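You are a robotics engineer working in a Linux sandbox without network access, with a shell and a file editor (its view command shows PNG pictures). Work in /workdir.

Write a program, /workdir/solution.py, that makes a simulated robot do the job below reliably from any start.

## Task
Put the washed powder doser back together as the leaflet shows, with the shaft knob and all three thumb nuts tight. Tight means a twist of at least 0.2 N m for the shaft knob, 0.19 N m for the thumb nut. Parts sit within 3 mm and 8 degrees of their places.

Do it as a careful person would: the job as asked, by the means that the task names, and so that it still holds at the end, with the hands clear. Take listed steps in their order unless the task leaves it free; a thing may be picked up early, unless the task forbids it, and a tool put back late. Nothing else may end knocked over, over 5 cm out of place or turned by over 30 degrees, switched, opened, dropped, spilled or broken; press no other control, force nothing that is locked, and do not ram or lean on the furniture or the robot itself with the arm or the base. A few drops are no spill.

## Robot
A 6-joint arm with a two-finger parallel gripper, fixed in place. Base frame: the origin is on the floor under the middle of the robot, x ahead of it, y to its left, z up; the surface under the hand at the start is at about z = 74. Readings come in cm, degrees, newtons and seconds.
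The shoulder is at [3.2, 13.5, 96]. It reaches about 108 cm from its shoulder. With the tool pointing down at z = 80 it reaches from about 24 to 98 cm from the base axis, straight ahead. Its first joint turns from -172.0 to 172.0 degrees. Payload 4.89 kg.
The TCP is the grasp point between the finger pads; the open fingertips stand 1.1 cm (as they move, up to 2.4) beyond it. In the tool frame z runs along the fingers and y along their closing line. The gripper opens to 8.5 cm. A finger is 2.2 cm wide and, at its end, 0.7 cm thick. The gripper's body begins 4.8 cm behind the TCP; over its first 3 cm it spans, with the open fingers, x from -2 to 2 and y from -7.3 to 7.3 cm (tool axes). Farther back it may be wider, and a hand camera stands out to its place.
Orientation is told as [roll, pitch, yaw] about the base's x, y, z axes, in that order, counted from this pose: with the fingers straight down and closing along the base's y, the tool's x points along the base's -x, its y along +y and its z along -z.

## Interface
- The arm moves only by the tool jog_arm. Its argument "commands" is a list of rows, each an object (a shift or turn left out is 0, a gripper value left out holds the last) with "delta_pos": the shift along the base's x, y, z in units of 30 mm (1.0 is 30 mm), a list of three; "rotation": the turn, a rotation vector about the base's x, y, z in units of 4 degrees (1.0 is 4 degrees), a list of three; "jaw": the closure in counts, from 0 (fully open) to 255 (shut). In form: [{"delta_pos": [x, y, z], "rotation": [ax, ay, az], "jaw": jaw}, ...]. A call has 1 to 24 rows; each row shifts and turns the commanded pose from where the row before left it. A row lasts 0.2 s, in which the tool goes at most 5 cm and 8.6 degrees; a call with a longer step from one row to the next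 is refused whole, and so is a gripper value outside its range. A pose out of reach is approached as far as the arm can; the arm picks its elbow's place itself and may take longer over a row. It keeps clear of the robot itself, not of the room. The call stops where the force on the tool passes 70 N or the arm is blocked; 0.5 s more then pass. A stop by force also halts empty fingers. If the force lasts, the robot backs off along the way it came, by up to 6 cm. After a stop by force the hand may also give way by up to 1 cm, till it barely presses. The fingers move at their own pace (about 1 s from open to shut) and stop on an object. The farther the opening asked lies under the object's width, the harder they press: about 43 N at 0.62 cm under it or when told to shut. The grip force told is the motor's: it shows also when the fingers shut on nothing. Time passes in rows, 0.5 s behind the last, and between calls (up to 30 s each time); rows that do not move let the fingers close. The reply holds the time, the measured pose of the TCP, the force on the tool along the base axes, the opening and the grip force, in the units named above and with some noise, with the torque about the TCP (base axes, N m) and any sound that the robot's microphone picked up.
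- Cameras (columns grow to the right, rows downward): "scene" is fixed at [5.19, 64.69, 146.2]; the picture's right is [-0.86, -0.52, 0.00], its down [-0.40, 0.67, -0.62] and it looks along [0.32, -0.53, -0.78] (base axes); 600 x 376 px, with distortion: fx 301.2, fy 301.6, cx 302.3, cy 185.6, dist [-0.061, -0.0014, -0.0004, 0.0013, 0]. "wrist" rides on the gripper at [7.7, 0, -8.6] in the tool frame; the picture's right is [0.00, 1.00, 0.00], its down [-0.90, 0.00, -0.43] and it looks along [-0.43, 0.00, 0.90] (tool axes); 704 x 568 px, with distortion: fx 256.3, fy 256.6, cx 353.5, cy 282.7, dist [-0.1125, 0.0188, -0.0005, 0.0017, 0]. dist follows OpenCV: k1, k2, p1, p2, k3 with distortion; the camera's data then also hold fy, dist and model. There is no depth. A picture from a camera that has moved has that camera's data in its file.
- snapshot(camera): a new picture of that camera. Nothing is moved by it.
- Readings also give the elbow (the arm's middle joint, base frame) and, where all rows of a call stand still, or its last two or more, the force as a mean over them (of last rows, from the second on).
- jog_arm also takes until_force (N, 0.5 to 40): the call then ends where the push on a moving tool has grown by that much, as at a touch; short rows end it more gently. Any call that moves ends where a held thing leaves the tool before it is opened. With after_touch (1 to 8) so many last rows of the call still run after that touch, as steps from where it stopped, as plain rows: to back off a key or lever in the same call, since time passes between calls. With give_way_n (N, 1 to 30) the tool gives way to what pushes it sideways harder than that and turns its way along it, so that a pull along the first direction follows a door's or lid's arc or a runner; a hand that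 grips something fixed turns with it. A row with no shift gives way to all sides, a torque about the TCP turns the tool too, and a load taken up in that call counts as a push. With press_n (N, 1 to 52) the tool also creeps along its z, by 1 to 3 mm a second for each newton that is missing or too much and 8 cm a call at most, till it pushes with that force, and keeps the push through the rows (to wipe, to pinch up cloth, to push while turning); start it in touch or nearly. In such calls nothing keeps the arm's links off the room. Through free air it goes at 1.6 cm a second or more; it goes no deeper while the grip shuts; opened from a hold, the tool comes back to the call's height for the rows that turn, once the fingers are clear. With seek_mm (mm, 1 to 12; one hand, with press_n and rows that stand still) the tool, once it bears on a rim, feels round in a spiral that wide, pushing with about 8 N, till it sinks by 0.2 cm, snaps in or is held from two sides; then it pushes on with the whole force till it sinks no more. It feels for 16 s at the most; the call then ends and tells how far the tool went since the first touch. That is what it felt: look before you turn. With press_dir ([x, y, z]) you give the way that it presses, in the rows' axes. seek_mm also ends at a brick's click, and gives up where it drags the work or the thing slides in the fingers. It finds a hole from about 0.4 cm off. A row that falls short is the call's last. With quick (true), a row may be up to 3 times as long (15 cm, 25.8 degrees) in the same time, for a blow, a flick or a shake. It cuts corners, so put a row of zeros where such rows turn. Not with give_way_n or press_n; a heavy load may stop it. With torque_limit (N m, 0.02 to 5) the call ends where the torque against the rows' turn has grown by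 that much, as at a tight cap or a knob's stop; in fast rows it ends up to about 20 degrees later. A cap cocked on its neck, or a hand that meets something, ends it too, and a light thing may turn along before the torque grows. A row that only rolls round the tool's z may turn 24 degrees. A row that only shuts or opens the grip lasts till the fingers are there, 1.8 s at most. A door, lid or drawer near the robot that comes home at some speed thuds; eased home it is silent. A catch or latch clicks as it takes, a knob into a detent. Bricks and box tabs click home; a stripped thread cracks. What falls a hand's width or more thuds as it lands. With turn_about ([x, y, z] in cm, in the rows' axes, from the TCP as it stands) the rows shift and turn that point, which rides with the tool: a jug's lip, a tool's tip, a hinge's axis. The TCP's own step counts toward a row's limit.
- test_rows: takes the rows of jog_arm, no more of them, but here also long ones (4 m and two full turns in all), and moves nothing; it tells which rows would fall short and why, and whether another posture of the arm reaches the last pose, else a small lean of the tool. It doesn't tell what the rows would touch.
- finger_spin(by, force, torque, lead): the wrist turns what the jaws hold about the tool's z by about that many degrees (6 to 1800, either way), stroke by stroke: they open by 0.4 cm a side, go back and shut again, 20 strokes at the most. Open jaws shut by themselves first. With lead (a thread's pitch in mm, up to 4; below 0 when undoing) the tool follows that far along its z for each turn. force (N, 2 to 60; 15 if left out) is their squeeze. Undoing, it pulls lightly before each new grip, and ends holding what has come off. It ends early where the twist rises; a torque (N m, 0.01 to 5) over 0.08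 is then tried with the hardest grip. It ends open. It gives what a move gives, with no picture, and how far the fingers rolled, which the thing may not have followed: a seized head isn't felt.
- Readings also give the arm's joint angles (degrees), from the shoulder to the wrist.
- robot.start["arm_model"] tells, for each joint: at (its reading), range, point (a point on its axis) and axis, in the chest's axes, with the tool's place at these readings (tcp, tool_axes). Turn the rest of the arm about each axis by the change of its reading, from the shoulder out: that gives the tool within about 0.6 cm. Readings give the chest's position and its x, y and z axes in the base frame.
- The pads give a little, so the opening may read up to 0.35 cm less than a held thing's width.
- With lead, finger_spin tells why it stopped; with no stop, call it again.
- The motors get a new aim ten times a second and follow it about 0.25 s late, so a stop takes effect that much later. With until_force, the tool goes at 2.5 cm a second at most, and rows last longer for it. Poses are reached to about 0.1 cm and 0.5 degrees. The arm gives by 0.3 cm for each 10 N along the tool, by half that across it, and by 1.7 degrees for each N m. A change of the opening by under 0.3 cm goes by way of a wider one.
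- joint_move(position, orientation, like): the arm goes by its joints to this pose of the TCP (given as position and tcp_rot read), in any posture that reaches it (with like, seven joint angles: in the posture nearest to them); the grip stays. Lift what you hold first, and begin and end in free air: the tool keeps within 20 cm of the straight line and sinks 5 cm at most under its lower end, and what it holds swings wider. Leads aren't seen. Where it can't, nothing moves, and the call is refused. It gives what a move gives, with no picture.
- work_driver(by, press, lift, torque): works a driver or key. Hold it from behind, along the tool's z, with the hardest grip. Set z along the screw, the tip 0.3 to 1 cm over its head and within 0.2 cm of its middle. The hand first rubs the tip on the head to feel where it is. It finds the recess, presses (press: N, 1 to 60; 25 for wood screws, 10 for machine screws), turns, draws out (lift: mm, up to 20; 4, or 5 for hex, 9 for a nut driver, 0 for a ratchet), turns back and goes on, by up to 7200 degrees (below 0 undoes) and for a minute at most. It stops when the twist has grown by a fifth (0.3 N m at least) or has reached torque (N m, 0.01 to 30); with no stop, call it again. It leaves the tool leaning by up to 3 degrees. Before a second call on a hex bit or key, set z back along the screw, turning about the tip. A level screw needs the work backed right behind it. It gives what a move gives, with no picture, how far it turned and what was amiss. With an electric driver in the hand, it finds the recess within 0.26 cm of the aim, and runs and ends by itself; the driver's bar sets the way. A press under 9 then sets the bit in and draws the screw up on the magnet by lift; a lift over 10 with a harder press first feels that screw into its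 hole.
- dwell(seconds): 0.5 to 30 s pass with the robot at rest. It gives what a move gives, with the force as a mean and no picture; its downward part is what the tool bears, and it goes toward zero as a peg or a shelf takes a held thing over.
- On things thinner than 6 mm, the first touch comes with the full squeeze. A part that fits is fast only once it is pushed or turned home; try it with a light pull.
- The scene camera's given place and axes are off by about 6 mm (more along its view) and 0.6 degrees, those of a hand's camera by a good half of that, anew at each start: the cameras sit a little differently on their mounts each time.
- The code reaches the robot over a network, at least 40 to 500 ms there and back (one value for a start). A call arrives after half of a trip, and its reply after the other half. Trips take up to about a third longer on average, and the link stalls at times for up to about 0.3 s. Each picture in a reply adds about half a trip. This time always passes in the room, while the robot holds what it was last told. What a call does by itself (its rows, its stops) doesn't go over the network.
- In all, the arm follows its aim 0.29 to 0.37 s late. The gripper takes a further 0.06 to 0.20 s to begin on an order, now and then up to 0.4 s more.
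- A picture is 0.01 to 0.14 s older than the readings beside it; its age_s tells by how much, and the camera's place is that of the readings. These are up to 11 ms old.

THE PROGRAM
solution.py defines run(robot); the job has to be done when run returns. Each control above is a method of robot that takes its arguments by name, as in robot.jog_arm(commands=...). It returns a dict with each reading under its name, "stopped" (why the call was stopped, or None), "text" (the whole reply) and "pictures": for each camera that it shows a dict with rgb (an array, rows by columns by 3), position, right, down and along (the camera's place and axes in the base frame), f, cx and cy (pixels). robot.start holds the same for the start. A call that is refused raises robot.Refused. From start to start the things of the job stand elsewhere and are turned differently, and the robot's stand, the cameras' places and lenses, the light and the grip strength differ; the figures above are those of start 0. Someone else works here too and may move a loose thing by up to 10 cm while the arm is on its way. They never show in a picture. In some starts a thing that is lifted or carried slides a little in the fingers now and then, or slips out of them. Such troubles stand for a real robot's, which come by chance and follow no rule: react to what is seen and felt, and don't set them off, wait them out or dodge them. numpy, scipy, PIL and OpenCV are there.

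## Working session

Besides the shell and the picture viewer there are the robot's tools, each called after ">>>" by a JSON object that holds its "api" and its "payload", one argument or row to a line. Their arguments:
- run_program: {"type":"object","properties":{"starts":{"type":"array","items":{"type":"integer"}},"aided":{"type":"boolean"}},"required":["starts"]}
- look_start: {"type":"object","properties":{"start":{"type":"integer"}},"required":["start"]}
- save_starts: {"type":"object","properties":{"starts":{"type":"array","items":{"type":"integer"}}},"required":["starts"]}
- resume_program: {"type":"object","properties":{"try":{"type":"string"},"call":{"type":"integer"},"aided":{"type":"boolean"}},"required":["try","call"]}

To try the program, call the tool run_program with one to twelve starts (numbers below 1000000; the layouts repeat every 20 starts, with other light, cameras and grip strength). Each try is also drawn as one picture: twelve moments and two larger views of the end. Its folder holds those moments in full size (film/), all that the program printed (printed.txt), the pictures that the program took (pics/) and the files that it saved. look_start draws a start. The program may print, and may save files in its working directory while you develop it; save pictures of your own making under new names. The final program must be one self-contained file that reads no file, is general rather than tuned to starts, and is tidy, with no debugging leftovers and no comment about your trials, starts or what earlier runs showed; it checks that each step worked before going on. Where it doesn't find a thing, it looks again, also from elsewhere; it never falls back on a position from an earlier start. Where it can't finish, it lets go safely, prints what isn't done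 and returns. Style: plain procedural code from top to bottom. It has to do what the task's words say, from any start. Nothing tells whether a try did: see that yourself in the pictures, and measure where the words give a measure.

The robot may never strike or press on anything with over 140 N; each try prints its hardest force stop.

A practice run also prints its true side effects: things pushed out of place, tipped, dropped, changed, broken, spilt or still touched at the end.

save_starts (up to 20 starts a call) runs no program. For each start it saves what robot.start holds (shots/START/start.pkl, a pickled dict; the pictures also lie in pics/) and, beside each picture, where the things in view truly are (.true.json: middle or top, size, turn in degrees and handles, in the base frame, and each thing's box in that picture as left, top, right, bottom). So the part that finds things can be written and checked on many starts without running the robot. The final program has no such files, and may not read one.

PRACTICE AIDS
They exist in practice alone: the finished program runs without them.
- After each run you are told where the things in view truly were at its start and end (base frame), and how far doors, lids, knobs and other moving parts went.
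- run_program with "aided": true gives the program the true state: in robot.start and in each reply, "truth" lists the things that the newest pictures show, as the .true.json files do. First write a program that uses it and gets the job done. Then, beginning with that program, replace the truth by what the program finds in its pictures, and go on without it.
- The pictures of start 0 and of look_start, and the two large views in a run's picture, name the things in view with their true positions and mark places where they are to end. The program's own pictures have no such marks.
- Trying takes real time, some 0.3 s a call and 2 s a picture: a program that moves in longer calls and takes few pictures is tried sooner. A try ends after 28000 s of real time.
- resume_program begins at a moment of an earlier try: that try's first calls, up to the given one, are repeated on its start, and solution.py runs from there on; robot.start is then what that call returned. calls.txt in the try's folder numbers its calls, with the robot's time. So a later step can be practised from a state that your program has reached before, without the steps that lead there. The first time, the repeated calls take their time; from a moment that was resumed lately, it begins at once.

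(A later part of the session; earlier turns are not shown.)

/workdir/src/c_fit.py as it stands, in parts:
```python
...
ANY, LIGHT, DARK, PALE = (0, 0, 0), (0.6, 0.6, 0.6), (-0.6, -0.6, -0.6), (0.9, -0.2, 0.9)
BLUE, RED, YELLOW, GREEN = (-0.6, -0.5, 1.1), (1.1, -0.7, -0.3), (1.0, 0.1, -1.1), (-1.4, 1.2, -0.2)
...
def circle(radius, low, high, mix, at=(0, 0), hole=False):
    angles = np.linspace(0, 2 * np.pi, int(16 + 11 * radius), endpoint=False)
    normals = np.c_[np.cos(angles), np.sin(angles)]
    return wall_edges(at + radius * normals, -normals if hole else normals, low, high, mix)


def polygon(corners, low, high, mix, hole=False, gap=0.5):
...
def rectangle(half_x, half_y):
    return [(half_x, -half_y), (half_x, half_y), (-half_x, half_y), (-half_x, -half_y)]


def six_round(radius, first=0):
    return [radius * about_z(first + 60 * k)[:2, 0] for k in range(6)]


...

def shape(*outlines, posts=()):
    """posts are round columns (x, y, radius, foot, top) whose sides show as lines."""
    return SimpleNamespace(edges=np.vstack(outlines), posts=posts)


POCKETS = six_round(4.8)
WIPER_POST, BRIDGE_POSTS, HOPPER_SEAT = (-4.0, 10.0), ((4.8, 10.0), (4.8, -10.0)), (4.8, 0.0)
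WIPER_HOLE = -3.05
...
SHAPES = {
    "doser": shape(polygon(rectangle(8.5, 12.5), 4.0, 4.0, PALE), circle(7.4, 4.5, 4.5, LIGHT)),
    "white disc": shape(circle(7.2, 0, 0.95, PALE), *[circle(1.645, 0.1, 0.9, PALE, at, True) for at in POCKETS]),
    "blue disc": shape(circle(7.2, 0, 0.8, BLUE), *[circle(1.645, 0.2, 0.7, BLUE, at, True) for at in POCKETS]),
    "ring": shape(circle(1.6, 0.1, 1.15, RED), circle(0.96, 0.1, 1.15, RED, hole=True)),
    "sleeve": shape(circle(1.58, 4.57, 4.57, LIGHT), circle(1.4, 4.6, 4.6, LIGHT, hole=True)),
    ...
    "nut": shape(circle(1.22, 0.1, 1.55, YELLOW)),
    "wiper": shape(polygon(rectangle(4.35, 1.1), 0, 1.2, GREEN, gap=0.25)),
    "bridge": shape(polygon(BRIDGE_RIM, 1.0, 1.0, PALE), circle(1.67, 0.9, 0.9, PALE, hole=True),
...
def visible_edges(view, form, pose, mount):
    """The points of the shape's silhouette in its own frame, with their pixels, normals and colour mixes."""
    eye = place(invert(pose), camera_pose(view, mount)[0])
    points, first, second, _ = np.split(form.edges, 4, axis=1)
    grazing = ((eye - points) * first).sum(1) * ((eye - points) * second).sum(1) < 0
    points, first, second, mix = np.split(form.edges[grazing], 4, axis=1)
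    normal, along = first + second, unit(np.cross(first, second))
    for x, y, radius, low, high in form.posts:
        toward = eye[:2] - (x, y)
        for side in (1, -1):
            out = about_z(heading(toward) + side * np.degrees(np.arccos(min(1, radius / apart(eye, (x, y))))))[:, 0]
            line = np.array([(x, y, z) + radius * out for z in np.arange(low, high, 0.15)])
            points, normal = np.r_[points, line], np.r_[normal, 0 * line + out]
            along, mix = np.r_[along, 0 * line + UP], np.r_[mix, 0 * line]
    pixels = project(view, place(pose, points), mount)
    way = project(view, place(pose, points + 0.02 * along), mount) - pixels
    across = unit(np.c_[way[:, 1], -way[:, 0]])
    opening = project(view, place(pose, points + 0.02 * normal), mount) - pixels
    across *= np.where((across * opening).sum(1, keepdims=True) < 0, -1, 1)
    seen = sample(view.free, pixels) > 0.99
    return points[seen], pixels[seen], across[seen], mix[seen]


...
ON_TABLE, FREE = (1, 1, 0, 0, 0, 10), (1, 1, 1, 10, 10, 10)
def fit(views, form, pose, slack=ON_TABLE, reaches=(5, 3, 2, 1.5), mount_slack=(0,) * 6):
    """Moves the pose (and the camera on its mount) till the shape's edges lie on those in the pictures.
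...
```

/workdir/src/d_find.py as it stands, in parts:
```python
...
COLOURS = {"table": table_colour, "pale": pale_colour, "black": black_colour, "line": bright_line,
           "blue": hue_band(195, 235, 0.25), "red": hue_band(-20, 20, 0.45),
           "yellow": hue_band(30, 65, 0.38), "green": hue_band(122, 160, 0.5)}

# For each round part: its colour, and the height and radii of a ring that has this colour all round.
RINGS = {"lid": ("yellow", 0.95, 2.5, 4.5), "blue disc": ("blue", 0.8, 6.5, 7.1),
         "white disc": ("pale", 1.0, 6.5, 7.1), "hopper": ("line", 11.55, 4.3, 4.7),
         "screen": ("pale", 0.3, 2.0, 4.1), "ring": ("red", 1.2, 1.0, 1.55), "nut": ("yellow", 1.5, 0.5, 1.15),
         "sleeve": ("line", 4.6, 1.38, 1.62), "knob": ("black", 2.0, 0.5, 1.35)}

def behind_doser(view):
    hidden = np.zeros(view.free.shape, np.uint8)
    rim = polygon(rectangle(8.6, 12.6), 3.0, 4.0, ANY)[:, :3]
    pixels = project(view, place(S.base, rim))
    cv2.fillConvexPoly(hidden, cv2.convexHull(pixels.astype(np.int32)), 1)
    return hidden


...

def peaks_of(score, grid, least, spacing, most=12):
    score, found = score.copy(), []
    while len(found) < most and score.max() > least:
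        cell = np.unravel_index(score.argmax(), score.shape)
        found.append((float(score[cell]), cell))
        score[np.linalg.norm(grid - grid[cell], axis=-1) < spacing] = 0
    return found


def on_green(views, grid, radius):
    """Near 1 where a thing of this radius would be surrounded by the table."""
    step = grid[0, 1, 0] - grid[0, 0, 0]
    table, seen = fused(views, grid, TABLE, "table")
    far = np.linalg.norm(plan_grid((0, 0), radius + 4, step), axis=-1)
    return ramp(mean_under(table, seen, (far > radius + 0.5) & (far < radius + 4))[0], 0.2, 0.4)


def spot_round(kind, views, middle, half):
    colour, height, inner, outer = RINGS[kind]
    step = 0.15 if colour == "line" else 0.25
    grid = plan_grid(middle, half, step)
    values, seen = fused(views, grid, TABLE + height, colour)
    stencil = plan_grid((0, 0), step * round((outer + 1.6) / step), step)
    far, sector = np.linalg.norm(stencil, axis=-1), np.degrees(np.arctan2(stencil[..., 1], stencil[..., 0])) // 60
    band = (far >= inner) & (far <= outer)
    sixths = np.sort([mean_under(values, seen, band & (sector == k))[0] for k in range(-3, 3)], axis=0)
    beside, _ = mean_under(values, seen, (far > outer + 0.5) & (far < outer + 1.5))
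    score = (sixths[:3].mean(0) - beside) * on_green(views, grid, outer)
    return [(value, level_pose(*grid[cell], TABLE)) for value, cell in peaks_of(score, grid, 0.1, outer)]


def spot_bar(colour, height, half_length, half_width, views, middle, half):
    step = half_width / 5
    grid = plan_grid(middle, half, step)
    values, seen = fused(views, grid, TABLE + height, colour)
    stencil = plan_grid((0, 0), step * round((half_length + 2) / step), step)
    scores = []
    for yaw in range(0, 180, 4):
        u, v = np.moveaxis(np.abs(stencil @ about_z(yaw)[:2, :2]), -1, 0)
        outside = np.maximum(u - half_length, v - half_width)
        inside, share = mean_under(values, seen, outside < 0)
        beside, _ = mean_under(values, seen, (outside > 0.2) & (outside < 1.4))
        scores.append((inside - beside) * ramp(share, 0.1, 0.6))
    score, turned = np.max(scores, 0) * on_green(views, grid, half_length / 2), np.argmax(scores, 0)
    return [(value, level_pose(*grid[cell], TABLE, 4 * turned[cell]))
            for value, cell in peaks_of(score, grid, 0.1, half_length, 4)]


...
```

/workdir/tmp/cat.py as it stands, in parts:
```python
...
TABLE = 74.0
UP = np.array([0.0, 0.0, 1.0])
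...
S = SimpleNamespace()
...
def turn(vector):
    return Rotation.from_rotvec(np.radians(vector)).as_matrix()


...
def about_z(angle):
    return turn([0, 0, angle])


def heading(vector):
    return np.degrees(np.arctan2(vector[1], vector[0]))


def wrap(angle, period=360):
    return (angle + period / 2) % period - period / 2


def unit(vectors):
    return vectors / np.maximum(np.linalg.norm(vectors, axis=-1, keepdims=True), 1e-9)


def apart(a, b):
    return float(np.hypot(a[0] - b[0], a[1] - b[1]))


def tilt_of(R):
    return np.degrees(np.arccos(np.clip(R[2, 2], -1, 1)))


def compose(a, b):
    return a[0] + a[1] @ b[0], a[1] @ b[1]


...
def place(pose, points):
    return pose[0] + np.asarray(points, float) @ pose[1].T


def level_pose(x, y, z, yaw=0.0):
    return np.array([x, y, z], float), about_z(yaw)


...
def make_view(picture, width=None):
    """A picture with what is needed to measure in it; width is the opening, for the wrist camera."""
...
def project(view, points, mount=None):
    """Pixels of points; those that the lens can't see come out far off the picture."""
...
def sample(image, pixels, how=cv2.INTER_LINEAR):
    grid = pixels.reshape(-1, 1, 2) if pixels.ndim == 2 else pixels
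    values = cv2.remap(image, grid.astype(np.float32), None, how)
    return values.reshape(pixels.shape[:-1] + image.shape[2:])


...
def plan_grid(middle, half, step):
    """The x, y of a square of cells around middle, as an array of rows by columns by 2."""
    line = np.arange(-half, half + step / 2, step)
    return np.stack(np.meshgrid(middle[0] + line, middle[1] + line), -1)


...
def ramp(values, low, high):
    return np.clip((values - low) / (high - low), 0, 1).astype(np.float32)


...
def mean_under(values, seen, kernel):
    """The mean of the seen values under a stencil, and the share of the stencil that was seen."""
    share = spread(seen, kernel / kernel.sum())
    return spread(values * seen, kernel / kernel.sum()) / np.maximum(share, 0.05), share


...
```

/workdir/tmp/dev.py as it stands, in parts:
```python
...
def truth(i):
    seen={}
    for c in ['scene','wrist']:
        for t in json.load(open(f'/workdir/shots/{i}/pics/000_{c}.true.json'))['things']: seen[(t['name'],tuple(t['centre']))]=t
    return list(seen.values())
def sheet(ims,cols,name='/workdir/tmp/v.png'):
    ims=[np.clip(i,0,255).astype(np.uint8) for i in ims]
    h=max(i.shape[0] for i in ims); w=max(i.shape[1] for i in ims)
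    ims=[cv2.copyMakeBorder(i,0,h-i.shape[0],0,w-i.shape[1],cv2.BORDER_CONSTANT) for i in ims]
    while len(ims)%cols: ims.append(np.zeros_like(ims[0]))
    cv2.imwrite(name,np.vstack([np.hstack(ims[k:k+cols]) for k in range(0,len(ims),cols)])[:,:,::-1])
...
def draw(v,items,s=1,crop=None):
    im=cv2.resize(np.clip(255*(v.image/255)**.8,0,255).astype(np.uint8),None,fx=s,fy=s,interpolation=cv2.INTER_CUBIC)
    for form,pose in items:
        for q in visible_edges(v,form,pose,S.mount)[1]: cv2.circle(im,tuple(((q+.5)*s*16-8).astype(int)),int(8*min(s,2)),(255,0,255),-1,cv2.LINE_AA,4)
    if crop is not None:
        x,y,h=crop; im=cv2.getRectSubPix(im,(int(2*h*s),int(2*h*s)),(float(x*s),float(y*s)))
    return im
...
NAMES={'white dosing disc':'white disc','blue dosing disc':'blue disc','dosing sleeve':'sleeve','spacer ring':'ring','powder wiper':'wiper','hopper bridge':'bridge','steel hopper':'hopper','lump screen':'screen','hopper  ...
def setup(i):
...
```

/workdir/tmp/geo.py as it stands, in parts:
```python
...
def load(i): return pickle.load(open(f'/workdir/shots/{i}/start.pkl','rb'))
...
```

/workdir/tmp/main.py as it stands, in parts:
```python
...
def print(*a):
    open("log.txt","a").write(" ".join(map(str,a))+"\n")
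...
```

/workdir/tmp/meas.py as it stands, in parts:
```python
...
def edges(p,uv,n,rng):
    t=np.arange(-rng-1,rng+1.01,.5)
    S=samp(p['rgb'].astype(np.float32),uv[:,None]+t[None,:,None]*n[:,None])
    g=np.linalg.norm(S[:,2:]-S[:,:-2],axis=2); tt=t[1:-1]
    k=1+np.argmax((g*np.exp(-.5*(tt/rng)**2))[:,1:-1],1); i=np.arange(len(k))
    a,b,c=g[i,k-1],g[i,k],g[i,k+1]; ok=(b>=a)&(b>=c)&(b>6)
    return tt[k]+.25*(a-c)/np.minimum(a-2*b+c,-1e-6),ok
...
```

View /workdir/tmp/v.png

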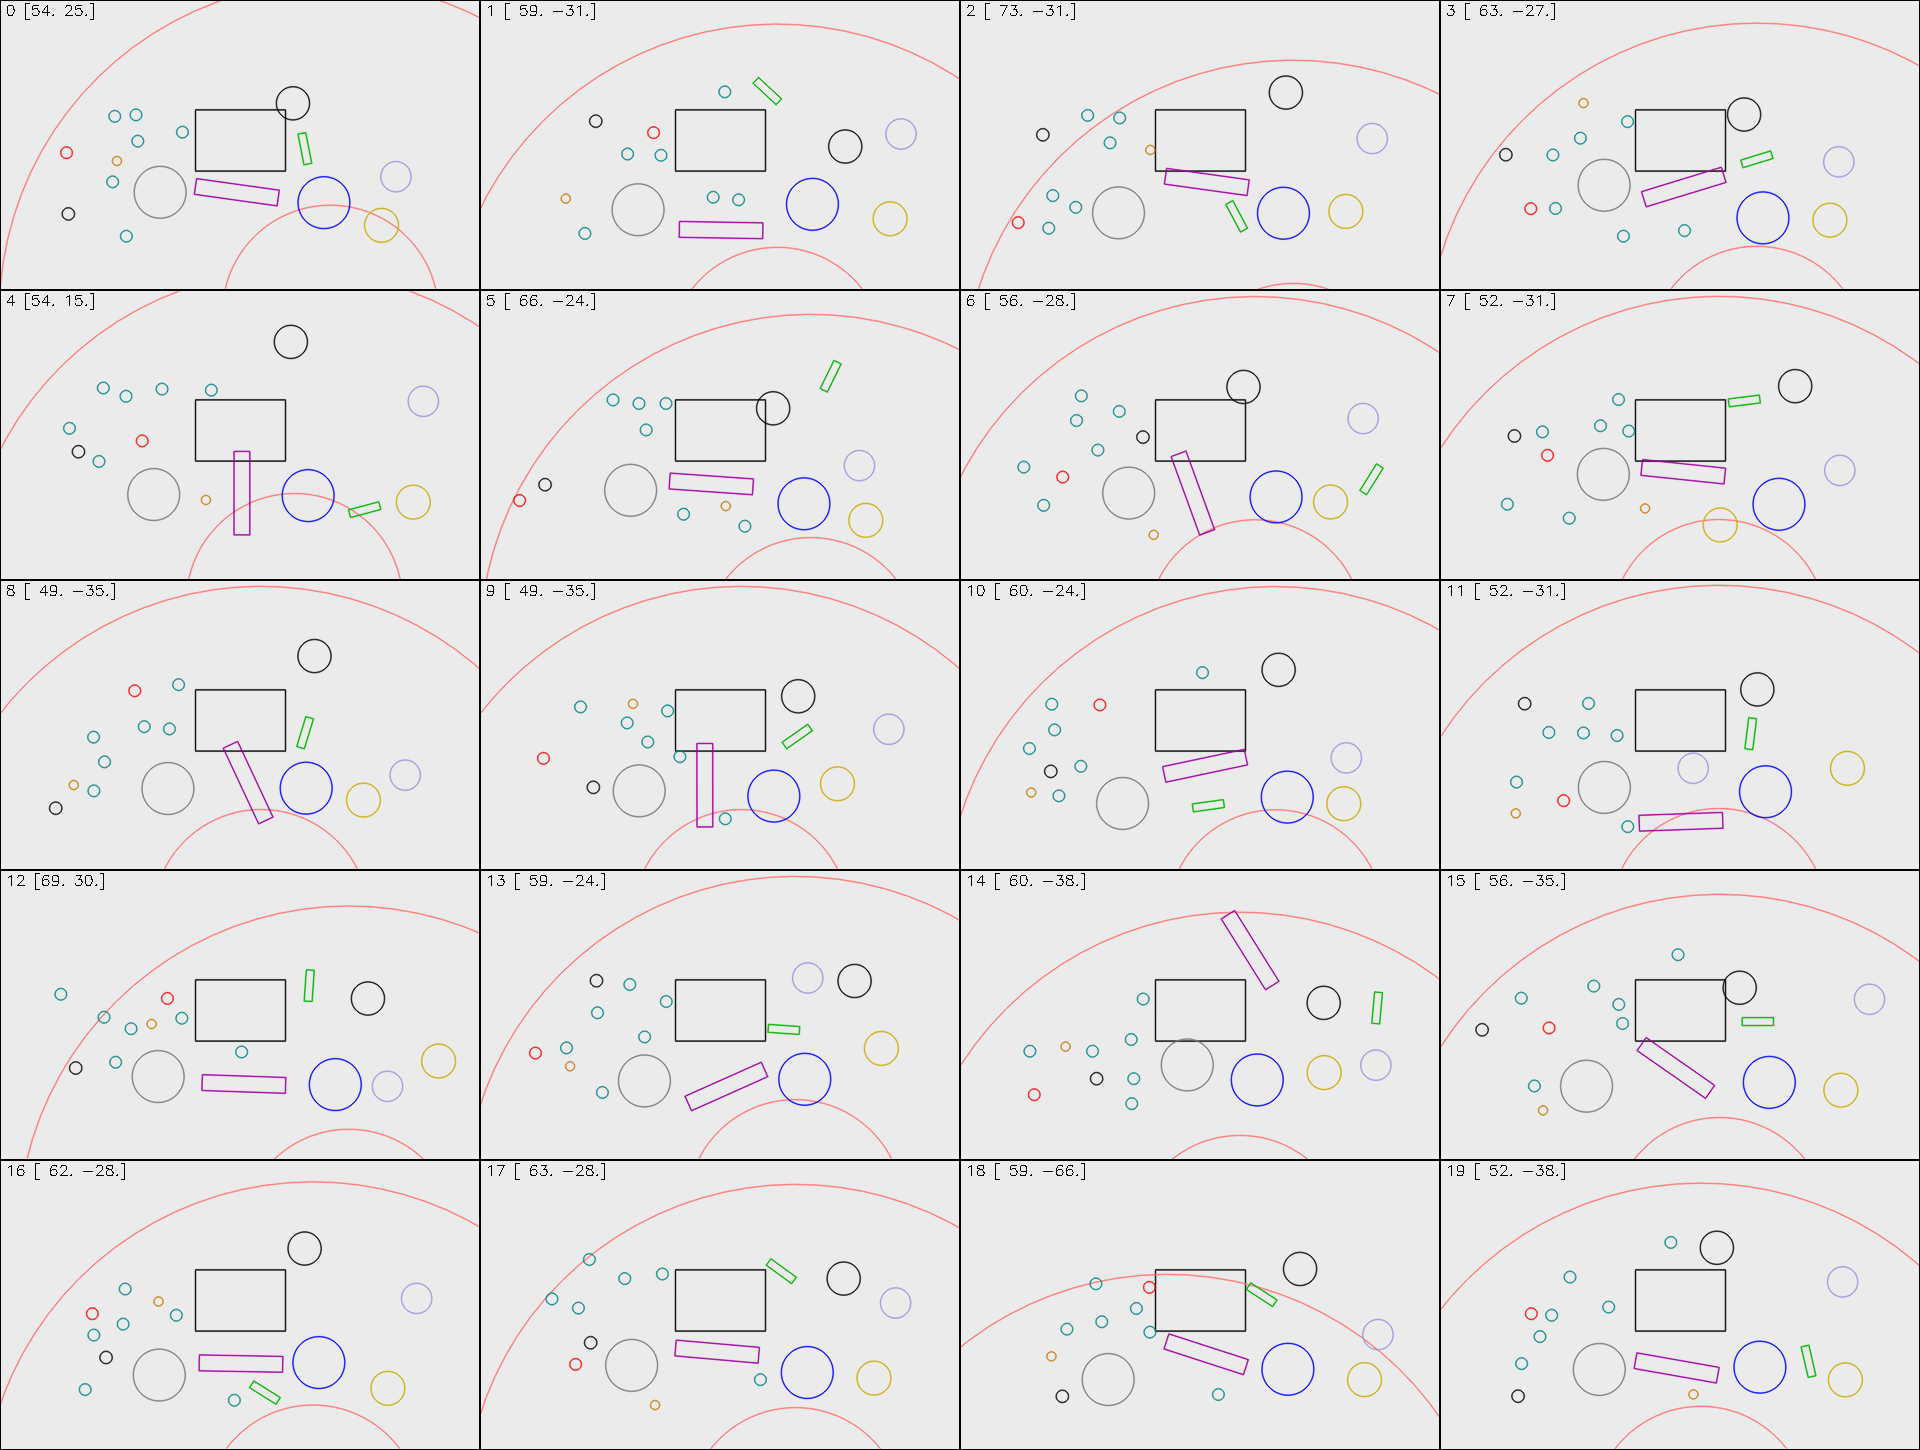

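```bash
cd /workdir && python3 - <<'E'
s=open('src/c_fit.py').read()
a=s.index('def shape('); b=s.index('POCKETS =')
s=s[:a]+'''def marking(corners, at, R, mix):
    """A flat figure on a face, in rows: a point, the face's normal, the way out of the figure, the colour mix."""
    points, out, face, mixes = np.split(polygon(corners, 0, 0, mix, gap=0.25), 4, axis=1)
    return np.c_[place((at, R), points), face @ R.T, out @ R.T, mixes][face[:, 2] > 0]


def shape(*outlines, posts=(), marks=()):
    """posts are round columns (x, y, radius, foot, top) whose sides show as lines."""
    return SimpleNamespace(edges=np.vstack(outlines), posts=posts, marks=np.vstack([np.empty((0, 12)), *marks]))


'''+s[b:]
s=s.replace('''    "doser": shape(polygon(rectangle(8.5, 12.5), 4.0, 4.0, PALE), circle(7.4, 4.5, 4.5, LIGHT)),''',
'''    "doser": shape(polygon(rectangle(8.5, 12.5), 3.9, 3.9, PALE), circle(7.37, 4.5, 4.5, LIGHT),
                   posts=[(*WIPER_POST, 1.0, 5.5, 10), *[(*at, 0.8, 5.5, 11) for at in BRIDGE_POSTS]]),''')
s=s.replace('''    "wiper": shape(polygon(rectangle(4.35, 1.1), 0, 1.2, GREEN, gap=0.25)),''',
'''    "wiper": shape(polygon(rectangle(4.35, 1.1), 0, 1.2, GREEN, gap=0.25), marks=[
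        marking(six_round(0.8, 30), (WIPER_HOLE, 0, 1.2), np.eye(3), DARK),
        marking(six_round(0.8, 30), (WIPER_HOLE, 0, 0), turn([180, 0, 0]), DARK),
        *[marking(rectangle(1.8, 0.6), (2.2, 0.15 * side, -0.6), turn([-90 * side, 0, 0]), DARK) for side in (1, -1)]]),''')
s=s.replace('''    points, first, second, mix = np.split(form.edges[grazing], 4, axis=1)
    normal, along = first + second, unit(np.cross(first, second))
''','''    facing = (unit(eye - form.marks[:, :3]) * form.marks[:, 3:6]).sum(1) > 0.55
    points, first, second, mix = np.split(np.r_[form.edges[grazing], form.marks[facing]], 4, axis=1)
    normal, along = first + second, unit(np.cross(first, second))
    normal[grazing.sum():] = second[grazing.sum():]
''')
s=s.replace('''    pixels = project(view, place(pose, points), mount)
    way =''','''    pixels = project(view, place(pose, points), mount)
    way =''')
open('src/c_fit.py','w').write(s)

s=open('src/d_find.py').read()
a=s.index('def behind_doser'); b=s.index('def peaks_of')
s=s[:a]+'''def table_view(view):
    """The view without what the doser's plate hides."""
    free = view.free.copy()
    pixels = project(view, place(S.base, polygon(rectangle(8.6, 12.6), 3.1, 3.9, ANY)[:, :3]))
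    cv2.fillConvexPoly(free, cv2.convexHull(pixels.astype(np.int32)), 0)
    return SimpleNamespace(**{**vars(view), "free": free})


def fused(views, grid, z, colour):
    """How much each cell of the level z has this colour, over all views, and where any of them shows it."""
    coarse = grid[0, 0] + 8 * (grid[:len(grid) // 8 + 2, :len(grid) // 8 + 2] - grid[0, 0])
    points = np.dstack([coarse, np.full(coarse.shape[:2], z)])
    total = weight = 0
    for view in views:
        if colour not in view.maps:
            view.maps[colour] = COLOURS[colour](view.colour).astype(np.float32)
        nearness = (30 / np.linalg.norm(points - view.origin, axis=-1)) ** 3
        fine = cv2.warpAffine(np.dstack([project(view, points), nearness]).astype(np.float32),
                              8.0 * np.eye(2, 3), grid.shape[:2])
        share = (sample(view.free, fine[..., :2]) > 0.99) * fine[..., 2]
        total, weight = total + sample(view.maps[colour], fine[..., :2]) * share, weight + share
    return total / np.maximum(weight, 1e-6), weight > 0


'''+s[b:]
a=s.index('def spot_bar')
s=s[:a]+'''def spot_bridge(views, middle, half):
    grid, stencil = plan_grid(middle, half, 0.5), plan_grid((0, 0), 13.5, 0.5)
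    values, seen = fused(views, grid, TABLE + 1, "pale")
    scores = []
    for yaw in range(0, 180, 4):
        u, v = np.moveaxis(np.abs(stencil @ about_z(yaw)[:2, :2]), -1, 0)
        outside = np.maximum(u - 11.6, v - 2.2)
        inside, share = mean_under(values, seen, outside < 0)
        beside, _ = mean_under(values, seen, (outside > 0.2) & (outside < 1.4))
        scores.append((inside - beside) * ramp(share, 0.1, 0.6))
    score, turned = np.max(scores, 0) * on_green(views, grid, 6), np.argmax(scores, 0)
    return [(value, level_pose(*grid[cell], TABLE, 4 * turned[cell]))
            for value, cell in peaks_of(score, grid, 0.4, 8, 3)]


def spot_wiper(views, middle, half):
    grid = plan_grid(middle, half, 0.25)
    values, _ = fused(views, grid, TABLE + 2.2, "green")
    score = 3 * cv2.GaussianBlur(values, (0, 0), 8) * on_green(views, grid, 4)
    found = []
    for value, cell in peaks_of(score, grid, 0.25, 8, 3):
        near = (np.linalg.norm(grid - grid[cell], axis=-1) < 8) & (values > 0.2)
        _, axes = np.linalg.eigh(np.cov(grid[near].T, aweights=values[near]))
        ends = np.percentile(grid[near] @ axes, [3, 97], axis=0)
        found.append((value, level_pose(*(axes @ ends.mean(0)), TABLE, heading(axes[:, 1]))))
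    return found


def spot(kind, views, middle, half):
    """Rough places where a part of this kind seems to stand, the likeliest first, each with its score."""
    if kind in RINGS:
        return spot_round(kind, views, middle, half)
    return (spot_bridge if kind == "bridge" else spot_wiper)(views, middle, half)


def showing(views, point, most):
    """The nearest of the views that show this point."""
    shown = [view for view in views if sample(view.free, project(view, point[None]))[0] > 0.99]
    return sorted(shown, key=lambda view: np.linalg.norm(view.origin - point))[:most]


def table_slack(kind):
    return {"wiper": FREE, "hopper": (1, 1, 0.5, 0, 0, 0)}.get(kind, ON_TABLE)


def measure(kind, views, rough):
    """The exact pose of a part that was spotted, and the support that the pictures give it."""
    views, guesses = showing(views, rough[0] + UP, 4), [rough]
    if SIDES.get(kind) == 6:
        guesses = [compose(rough, level_pose(0, 0, 0, yaw)) for yaw in (0, 15, 30, 45)]
    if kind == "wiper":
        lies = [((0, 0, 1.0), (0, -13, 0)), ((0, 0, 1.6), (0, 0, 0)), ((0, 0.6, 1.3), (90, 0, 0)),
                ((0, -0.6, 1.3), (-90, 0, 0)), ((0, 0, 1.2), (180, 0, 0))]
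        guesses = [compose(compose(rough, level_pose(0, 0, 0, yaw)), (np.array(at), turn(roll)))
                   for yaw in (0, 180) for at, roll in lies]
    fits = [fit(views, SHAPES[kind], guess, table_slack(kind), (8, 5, 3, 2, 1.5)) for guess in guesses]
    pose, _, support, _ = max(fits, key=lambda result: result[2])
    return pose, support


def overlap(kind, pose, other):
    """Whether a part in this pose would stand inside the other."""
    core, others = place(pose, CORES[kind]), place(other.pose, CORES[other.kind])
    return np.linalg.norm(core[:, None, :2] - others[:, :2], axis=-1).min() < FEET[kind] + FEET[other.kind] - 0.5


def find_parts(views, middle, half):
    """Adds the parts that are still missed, and that these views show, to the loose ones."""
    views = [table_view(view) for view in views]
    for kind in COUNTS:
        for _, rough in spot(kind, views, middle, half) if missed(kind) else ():
            if missed(kind) and not any(overlap(kind, rough, part) for part in S.loose):
                pose, support = measure(kind, views, rough)
                if support > 0.5 and not any(overlap(kind, pose, part) for part in S.loose):
                    S.loose.append(SimpleNamespace(kind=kind, pose=pose, support=support))


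def missed(kind):
    return COUNTS[kind] - sum(part.kind == kind for part in S.loose + S.fitted)


'''
s=s.replace('''# For each round part: its colour''','''COUNTS = {"lid": 1, "blue disc": 1, "white disc": 1, "screen": 1, "bridge": 1, "wiper": 1,
          "ring": 1, "nut": 3, "sleeve": 6, "hopper": 1, "knob": 1}
SIDES = {"white disc": 6, "blue disc": 6, "knob": 6, "bridge": 2, "wiper": 1}

# The room that a part takes on the table: all within FEET of its CORES.
FEET = {"lid": 4.7, "blue disc": 7.2, "white disc": 7.2, "screen": 4.2, "bridge": 2.2, "wiper": 0.8,
        "ring": 1.6, "nut": 1.2, "sleeve": 1.6, "hopper": 1.8, "knob": 1.5}
CORES = {**{kind: [(0, 0, 0)] for kind in FEET}, "bridge": [(x, 0, 0) for x in range(-9, 10)],
         "wiper": [(x, 0, 0) for x in range(-3, 4)]}

# For each round part: its colour''')
s=s.replace("peaks_of(score, grid, 0.1, outer)]","peaks_of(score, grid, least, outer)]")
s=s.replace("    step = 0.15 if colour == \"line\" else 0.25\n","    step, least = (0.15, 0.15 if kind == \"hopper\" else 0.3) if colour == \"line\" else (0.25, 0.5)\n")
open('src/d_find.py','w').write(s)
E
cat > tmp/t3.py <<'E'
exec(open('/workdir/tmp/dev.py').read())
for i in map(int,sys.argv[1:]):
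    views,T=setup(i)
    S.base,S.mount,_,_=fit(views,SHAPES['doser'],S.base,(1,1,0,0,0,1),mount_slack=(.5,)*6)
    S.loose=[];S.fitted=[]
    t0=time.time()
    find_parts(views,S.base[0],66)
    print('start',i,round(time.time()-t0,1),{k:missed(k) for k in COUNTS if missed(k)})
    for p in S.loose:
        c=[t for t in T if NAMES[t['name']]==p.kind]
        if not c: print('  ',p.kind,p.pose[0].round(2),round(p.support,2)); continue
        t=min(c,key=lambda t:apart(p.pose[0],t['centre']))
        d=p.pose[0]-np.r_[t['centre'][:2],t['foot_top_z'][0]]
        if p.kind=='wiper': d=p.pose[0]-t['centre']
        y=wrap(heading(p.pose[1][:,0])-t['yaw']-(30 if SIDES.get(p.kind)==6 else 0),360/SIDES[p.kind]) if p.kind in SIDES else 0
        if p.kind!='nut' or abs(d).max()<1: print(f'   {p.kind}:{d.round(2)} y{y:.1f} t{tilt_of(p.pose[1]):.0f} s{p.support:.2f}',end=';')
    print()
E
(python3 tmp/t3.py 0 1 2 7 18 > tmp/o1.txt &  python3 tmp/t3.py 8 9 12 13 15 > tmp/o2.txt; wait); cat tmp/o1.txt tmp/o2.txt | sed 's/  */ /g'
```

```text
start 0 23.9 {}
 lid:[-0.02 -0.02 0. ] y0.0 t0 s0.96; blue disc:[ 0. -0.05 0. ] y0.2 t0 s0.81; white disc:[-0.04 -0.01 0. ] y-0.1 t0 s0.88; screen:[ 0.04 -0.08 0. ] y0.0 t0 s0.87; bridge:[ 0. -0.03 0. ] y0.5 t0 s0.93; wiper:[-0.02 -0.07 -0.18] y-0.1 t6 s0.74; ring:[-0.01 0.04 0. ] y0.0 t0 s0.85; nut:[0.01 0.01 0. ] y0.0 t0 s0.56; sleeve:[-0.06 -0.04 0. ] y0.0 t0 s0.94; sleeve:[-0.04 0.03 0. ] y0.0 t0 s0.98; sleeve:[-0.01 0.01 0. ] y0.0 t0 s0.99; sleeve:[ 0.04 -0.02 0. ] y0.0 t0 s0.93; sleeve:[-0.02 0.02 0. ] y0.0 t0 s0.94; sleeve:[ 0. -0.07 0. ] y0.0 t0 s0.76; hopper:[ 0.12 -0.06 -0.12] y0.0 t0 s0.63; knob:[-0. -0.03 0. ] y0.5 t0 s0.86;
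start 1 22.8 {'nut': 1}
 lid:[-0.12 -0.02 0. ] y0.0 t0 s0.86; blue disc:[-0.09 -0.04 0. ] y0.5 t0 s0.89; white disc:[-0.06 0.01 0. ] y-0.1 t0 s0.90; screen:[-0.1 0. 0. ] y0.0 t0 s0.69; bridge:[-0.07 0.05 0. ] y-0.0 t0 s0.88; wiper:[-0.04 -0.03 -0.14] y-0.4 t13 s0.83; ring:[-0.05 0.04 0. ] y0.0 t0 s0.95; nut:[-0.03 -0.01 0. ] y0.0 t0 s0.62; sleeve:[-0.11 0.07 0. ] y0.0 t0 s0.96; sleeve:[-0.1 0. 0. ] y0.0 t0 s0.91; sleeve:[-0.13 0.03 0. ] y0.0 t0 s0.83; sleeve:[-0.09 0.02 0. ] y0.0 t0 s0.79; sleeve:[-0.08 0.06 0. ] y0.0 t0 s0.89; sleeve:[-0.12 0.04 0. ] y0.0 t0 s0.85; hopper:[-0.05 -0.03 0.01] y0.0 t0 s0.54; knob:[-0.07 0.02 0. ] y-0.7 t0 s0.90;
start 2 23.1 {'nut': 1}
 lid:[-0.08 -0.05 0. ] y0.0 t0 s0.85; blue disc:[-0.09 0.03 0. ] y0.2 t0 s0.93; white disc:[-0.03 -0. 0. ] y0.3 t0 s0.91; screen:[-0.07 -0.06 0. ] y0.0 t0 s0.96; bridge:[-0.02 0.03 0. ] y0.0 t0 s0.92; wiper:[-0.04 0.04 -0.03] y-0.2 t13 s0.89; ring:[-0.06 -0.01 0. ] y0.0 t0 s0.87; nut:[ 0. -0.05 0. ] y0.0 t0 s0.76; sleeve:[-0.05 -0.02 0. ] y0.0 t0 s0.98; sleeve:[-0.07 0.01 0. ] y0.0 t0 s0.96; sleeve:[-0.09 -0.02 0. ] y0.0 t0 s0.94; sleeve:[-0.1 0.02 0. ] y0.0 t0 s0.96; sleeve:[-0.04 -0.02 0. ] y0.0 t0 s0.93; sleeve:[-0.1 0.04 0. ] y0.0 t0 s0.92; hopper:[ 0.1 -0. -0.02] y0.0 t0 s0.84; knob:[-0.09 0.04 0. ] y1.4 t0 s0.92;
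start 7 22.6 {'nut': 1}
 lid:[-0.12 -0.08 0. ] y0.0 t0 s0.71; blue disc:[-0.12 -0.06 0. ] y-0.1 t0 s0.84; white disc:[-0.01 0. 0. ] y-0.1 t0 s0.87; screen:[-0.14 -0.19 0. ] y0.0 t0 s0.70; bridge:[-0.1 -0.04 0. ] y0.1 t0 s0.92; wiper:[-0.05 -0.09 -0.22] y0.1 t12 s0.82; ring:[-0.09 -0.04 0. ] y0.0 t0 s0.85; nut:[-0.1 -0.05 0. ] y0.0 t0 s0.59; sleeve:[-0.03 -0.08 0. ] y0.0 t0 s0.86; sleeve:[-0.05 -0.08 0. ] y0.0 t0 s0.99; sleeve:[-0.09 -0.01 0. ] y0.0 t0 s0.92; sleeve:[-0.1 -0.05 0. ] y0.0 t0 s0.86; sleeve:[-0.11 -0.09 0. ] y0.0 t0 s0.93; sleeve:[-0.1 -0.05 0. ] y0.0 t0 s0.71; hopper:[-0.05 -0.06 0.01] y0.0 t0 s0.60; knob:[-0.07 -0.01 0. ] y0.8 t0 s0.89;
start 18 22.3 {}
 lid [ 11.61 -83.07 74. ] 0.86
 blue disc [ 28.75 -70.03 74. ] 0.94
 white disc [ 62.04 -32.79 74. ] 0.86
 screen [ 17.8 -94.68 74. ] 0.97
 bridge [ 47.75 -57.01 74. ] 0.92
 wiper [ 48.49 -79.52 75.52] 0.9
 ring [ 72.03 -58.94 74. ] 0.92
 nut [ 77.78 -26.12 74. ] 0.63
 nut [ 88.23 -42.67 74. ] 0.6
 nut [ 67.78 -47. 74. ] 0.71
 sleeve [ 79.97 -34.53 74. ] 0.96
 sleeve [ 74.58 -42.87 74. ] 0.95
 sleeve [ 37.43 -51.56 74. ] 0.9
 sleeve [ 70.44 -52.34 74. ] 0.93
 sleeve [ 83.23 -49.21 74. ] 0.94
 sleeve [ 63.08 -50.3 74. ] 0.86
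 hopper [ 46.02 -92.27 74.59] 0.84
 knob [ 67.73 -20.49 74. ] 0.9

start 8 24.5 {}
 lid:[-0.08 -0.07 0. ] y0.0 t0 s0.95; blue disc:[-0.08 -0.1 0. ] y0.1 t0 s0.86; white disc:[-0.08 -0. 0. ] y0.2 t0 s0.90; screen:[-0.15 -0.16 0. ] y0.0 t0 s0.87; bridge:[-0.05 -0.09 0. ] y0.4 t0 s0.93; wiper:[-0.05 -0.07 -0.04] y-0.4 t86 s0.59; ring:[-0.1 -0.02 0. ] y0.0 t0 s0.88; nut:[-0. -0.02 0. ] y0.0 t0 s0.76; sleeve:[-0.12 -0.07 0. ] y0.0 t0 s0.95; sleeve:[-0.04 -0.03 0. ] y0.0 t0 s0.98; sleeve:[-0.1 -0.05 0. ] y0.0 t0 s0.90; sleeve:[-0.09 -0.06 0. ] y0.0 t0 s0.98; sleeve:[-0.05 -0.08 0. ] y0.0 t0 s0.97; sleeve:[-0.1 0. 0. ] y0.0 t0 s0.90; hopper:[-0.12 -0.12 0.04] y0.0 t0 s0.82; knob:[-0.09 -0.06 0. ] y1.2 t0 s0.91;
start 9 22.8 {}
 lid:[-0.09 -0.03 0. ] y0.0 t0 s0.83; blue disc:[-0.06 -0.08 0. ] y0.1 t0 s0.89; white disc:[-0.05 -0.08 0. ] y0.0 t0 s0.92; screen:[-0.14 -0.09 0. ] y0.0 t0 s0.93; bridge:[-0.04 -0.07 0. ] y0.5 t0 s0.92; wiper:[ 0.01 -0.01 -0.12] y0.3 t4 s0.75; ring:[-0.06 0. 0. ] y0.0 t0 s0.90; nut:[0.05 0.01 0. ] y0.0 t0 s0.65; sleeve:[-0.07 -0.05 0. ] y0.0 t0 s0.91; sleeve:[-0.08 -0.06 0. ] y0.0 t0 s0.94; sleeve:[-0.04 -0.05 0. ] y0.0 t0 s0.95; sleeve:[-0.01 -0.03 0. ] y0.0 t0 s0.90; sleeve:[-0.07 0.03 0. ] y0.0 t0 s0.99; sleeve:[-0.03 -0.1 0. ] y0.0 t0 s0.82; hopper:[-0.05 -0.09 -0.02] y0.0 t0 s0.69; knob:[-0.13 -0.07 0. ] y0.0 t0 s0.91;
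start 12 23.1 {}
 lid:[ 0.1 -0.05 0. ] y0.0 t0 s0.92; blue disc:[0.04 0.02 0. ] y0.2 t0 s0.88; white disc:[0.09 0.05 0. ] y0.1 t0 s0.83; screen:[ 0.02 -0.11 0. ] y0.0 t0 s0.85; bridge:[0.05 0.02 0. ] y0.4 t0 s0.91; wiper:[ 0.09 -0.04 -0.1 ] y-0.4 t13 s0.72; ring:[0.07 0.08 0. ] y0.0 t0 s0.91; nut:[0.07 0.05 0. ] y0.0 t0 s0.58; sleeve:[0.02 0.01 0. ] y0.0 t0 s0.83; sleeve:[0.06 0. 0. ] y0.0 t0 s0.96; sleeve:[ 0. -0.05 0. ] y0.0 t0 s0.93; sleeve:[ 0.04 -0.03 0. ] y0.0 t0 s0.98; sleeve:[ 0.03 -0.06 0. ] y0.0 t0 s0.95; sleeve:[-0.03 -0.04 0. ] y0.0 t0 s0.89; hopper:[ 0.06 0.04 -0.07] y0.0 t0 s0.61; knob:[ 0.08 -0.03 0. ] y0.0 t0 s0.90;
start 13 22.6 {}
 lid:[-0.04 -0.06 0. ] y0.0 t0 s0.89; blue disc:[ 0.04 -0.03 0. ] y0.3 t0 s0.88; white disc:[-0. -0.09 0. ] y-0.4 t0 s0.90; screen:[-0.04 -0.1 0. ] y0.0 t0 s0.80; bridge:[-0.07 -0.11 0. ] y0.1 t0 s0.94; wiper:[-0.07 0.06 0.09] y-0.2 t6 s0.68; ring:[-0.04 -0.07 0. ] y0.0 t0 s0.92; nut:[-0. -0.07 0. ] y0.0 t0 s0.58; sleeve:[-0.01 -0.04 0. ] y0.0 t0 s0.99; sleeve:[ 0.01 -0.03 0. ] y0.0 t0 s0.91; sleeve:[-0.04 -0.01 0. ] y0.0 t0 s0.93; sleeve:[-0.04 -0.06 0. ] y0.0 t0 s0.94; sleeve:[-0. -0. 0.] y0.0 t0 s0.97; sleeve:[-0.03 0.01 0. ] y0.0 t0 s0.95; hopper:[ 0.08 -0.06 0. ] y0.0 t0 s0.60; knob:[-0.07 -0.01 0. ] y-0.3 t0 s0.92;
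start 15 22.5 {}
 lid:[-0.03 -0.02 0. ] y0.0 t0 s0.91; blue disc:[0.06 0.1 0. ] y0.2 t0 s0.89; white disc:[0.06 0.03 0. ] y0.2 t0 s0.88; screen:[ 0. -0.02 0. ] y0.0 t0 s0.94; bridge:[-0.02 0.02 0. ] y-0.2 t0 s0.94; wiper:[-0.02 0.04 -0.12] y-0.2 t2 s0.71; ring:[0.03 0.04 0. ] y0.0 t0 s0.86; nut:[0.15 0.11 0. ] y0.0 t0 s0.59; sleeve:[0.02 0.02 0. ] y0.0 t0 s0.95; sleeve:[0. 0.05 0. ] y0.0 t0 s0.89; sleeve:[-0.02 0.02 0. ] y0.0 t0 s0.96; sleeve:[0.05 0.01 0. ] y0.0 t0 s0.97; sleeve:[-0.02 0.04 0. ] y0.0 t0 s0.96; sleeve:[0.04 0.07 0. ] y0.0 t0 s0.89; hopper:[ 0.05 -0.02 -0.09] y0.0 t0 s0.71; knob:[-0.01 0.02 0. ] y0.4 t0 s0.86;
```

```bash
cd /workdir && cat tmp/geo.py | head -30; python3 - <<'E'
import pickle
g=pickle.load(open('/workdir/runs/004_start4/geo.pkl','rb'))
print(type(g),len(g)); print([ (k,x['tag']) for k,x in enumerate(g)]); print(g[0].keys())
import numpy as np; print(np.load('/workdir/tmp/he4.npy'))
E
```

```text
import pickle, numpy as np, cv2, json
from scipy.spatial.transform import Rotation as Rot
def load(i): return pickle.load(open(f'/workdir/shots/{i}/start.pkl','rb'))
def KD(p): return np.array([[p['f'],0,p['cx']],[0,p['fy'],p['cy']],[0,0,1.]]), np.array(p['dist'],float)
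def ray(p,uv):
    K,D=KD(p)
    n=cv2.undistortPointsIter(np.array(uv,float).reshape(-1,1,2),K,D,None,None,(3,50,1e-9)).reshape(-1,2)
    d=n[:,:1]*np.array(p['right'])+n[:,1:]*np.array(p['down'])+np.array(p['along'])
    return d/np.linalg.norm(d,axis=1,keepdims=True)
def onz(p,uv,z):
    d=ray(p,uv); o=np.array(p['position']); return o+d*((z-o[2])/d[:,2:])
def tri(L):
    A=np.zeros((3,3));b=np.zeros(3)
    for p,uv in L:
        d=ray(p,uv)[0];M=np.eye(3)-np.outer(d,d);A+=M;b+=M@np.array(p['position'])
    return np.linalg.solve(A,b)
<class 'list'> 47Traceback (most recent call last):
  File "<stdin>", line 3, in <module>
KeyError: 'tag'
```

```bash
cd /workdir && cat > tmp/t9.py <<'E'
exec(open('/workdir/tmp/dev.py').read())
g=pickle.load(open('/workdir/runs/004_start4/geo.pkl','rb'))
print(g[0].keys(), [x.get('name') for x in g])
print(np.load('/workdir/tmp/he4.npy'))
E
python3 tmp/t9.py
```

```text
dict_keys(['name', 'r', 'pic', 'truth']) ['base', 'base', 'base', 'base', 'base', 'base', 'base', 'base', 'shaft', 'shaft', 'post', 'white', 'white', 'white', 'white', 'ring', 'ring', 'knob', 'knob', 'sleeve', 'sleeve', 'nut', 'nut', 'bridge', 'bridge', 'bridge', 'bridge', 'blue', 'blue', 'blue', 'blue', 'wiper', 'wiper', 'wiper', 'wiper', 'wiper', 'wiper', 'lid', 'lid', 'screen', 'screen', 'rest', 'rest', 'rest', 'rest', 'hopper', 'hopper']
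[ 0.171  0.158 -0.409 -0.085  0.034 -0.063]
```

```bash
cd /workdir && cat > tmp/t9.py <<'E'
exec(open('/workdir/tmp/dev.py').read())
g=pickle.load(open('/workdir/runs/004_start4/geo.pkl','rb'))
S.calibrated=True; S.mount=np.load('/workdir/tmp/he4.npy')
V={}
for x in g: V.setdefault(x['name'],[]).append(make_view(x['pic'],x['r']['width']))
S.base,S.mount,s,n=fit(V['base'],SHAPES['doser'],level_pose(54,15,74,0),(1,1,0,0,0,1),(12,8,5,3,2,1.5),mount_slack=(.5,)*6)
print(S.base[0],S.mount,s)
T={NAMES[t['name']]:t for t in truth(4) if t['name'] in NAMES}
ims=[]
for k,n,h in (('nut','nut',2.2),('knob','knob',2.6),('ring','ring',2.4),('wiper','wiper',5.5),('screen','screen',5),('lid','lid',5.5),('hopper','hopper',7),('white disc','white',4),('blue disc','blue',4)):
    t=T[k]
    p,s=measure(k,V[n],level_pose(*t['centre'][:2],74,t['yaw']))
    print(k,p[0],s)
    for v in V[n][-2:]:
        c=p[0]+UP*t['size'][2]/2
        px=project(v,c[None])[0]; hh=256*h/np.linalg.norm(v.origin-c)
        ims.append(cv2.resize(draw(v,[(SHAPES[k],p)],190/hh,(px[0],px[1],hh)),(380,380)))
sheet(ims,5)
E
python3 tmp/t9.py
```

```text
[54.04  14.999 74.   ] [ 0.21   0.295 -0.479  0.095 -0.137  0.203] 0.8618955612182617
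nut [34.265 24.666 74.   ] 0.7241379022598267
knob [47.673 60.032 74.   ] 0.7395833134651184
ring [50.627 42.342 74.   ] 0.8764438033103943
wiper [ 31.513 -19.583  75.202] 0.7610257267951965
screen [ 61.635 -35.759  74.   ] 0.4713083803653717
lid [ 33.669 -33.068  74.   ] 0.8432835936546326
hopper [78.267  1.08  73.968] 0.6284077167510986
white disc [35.73  39.154 74.   ] 0.8227502703666687
blue disc [35.443 -3.763 74.   ] 0.777031421661377
```

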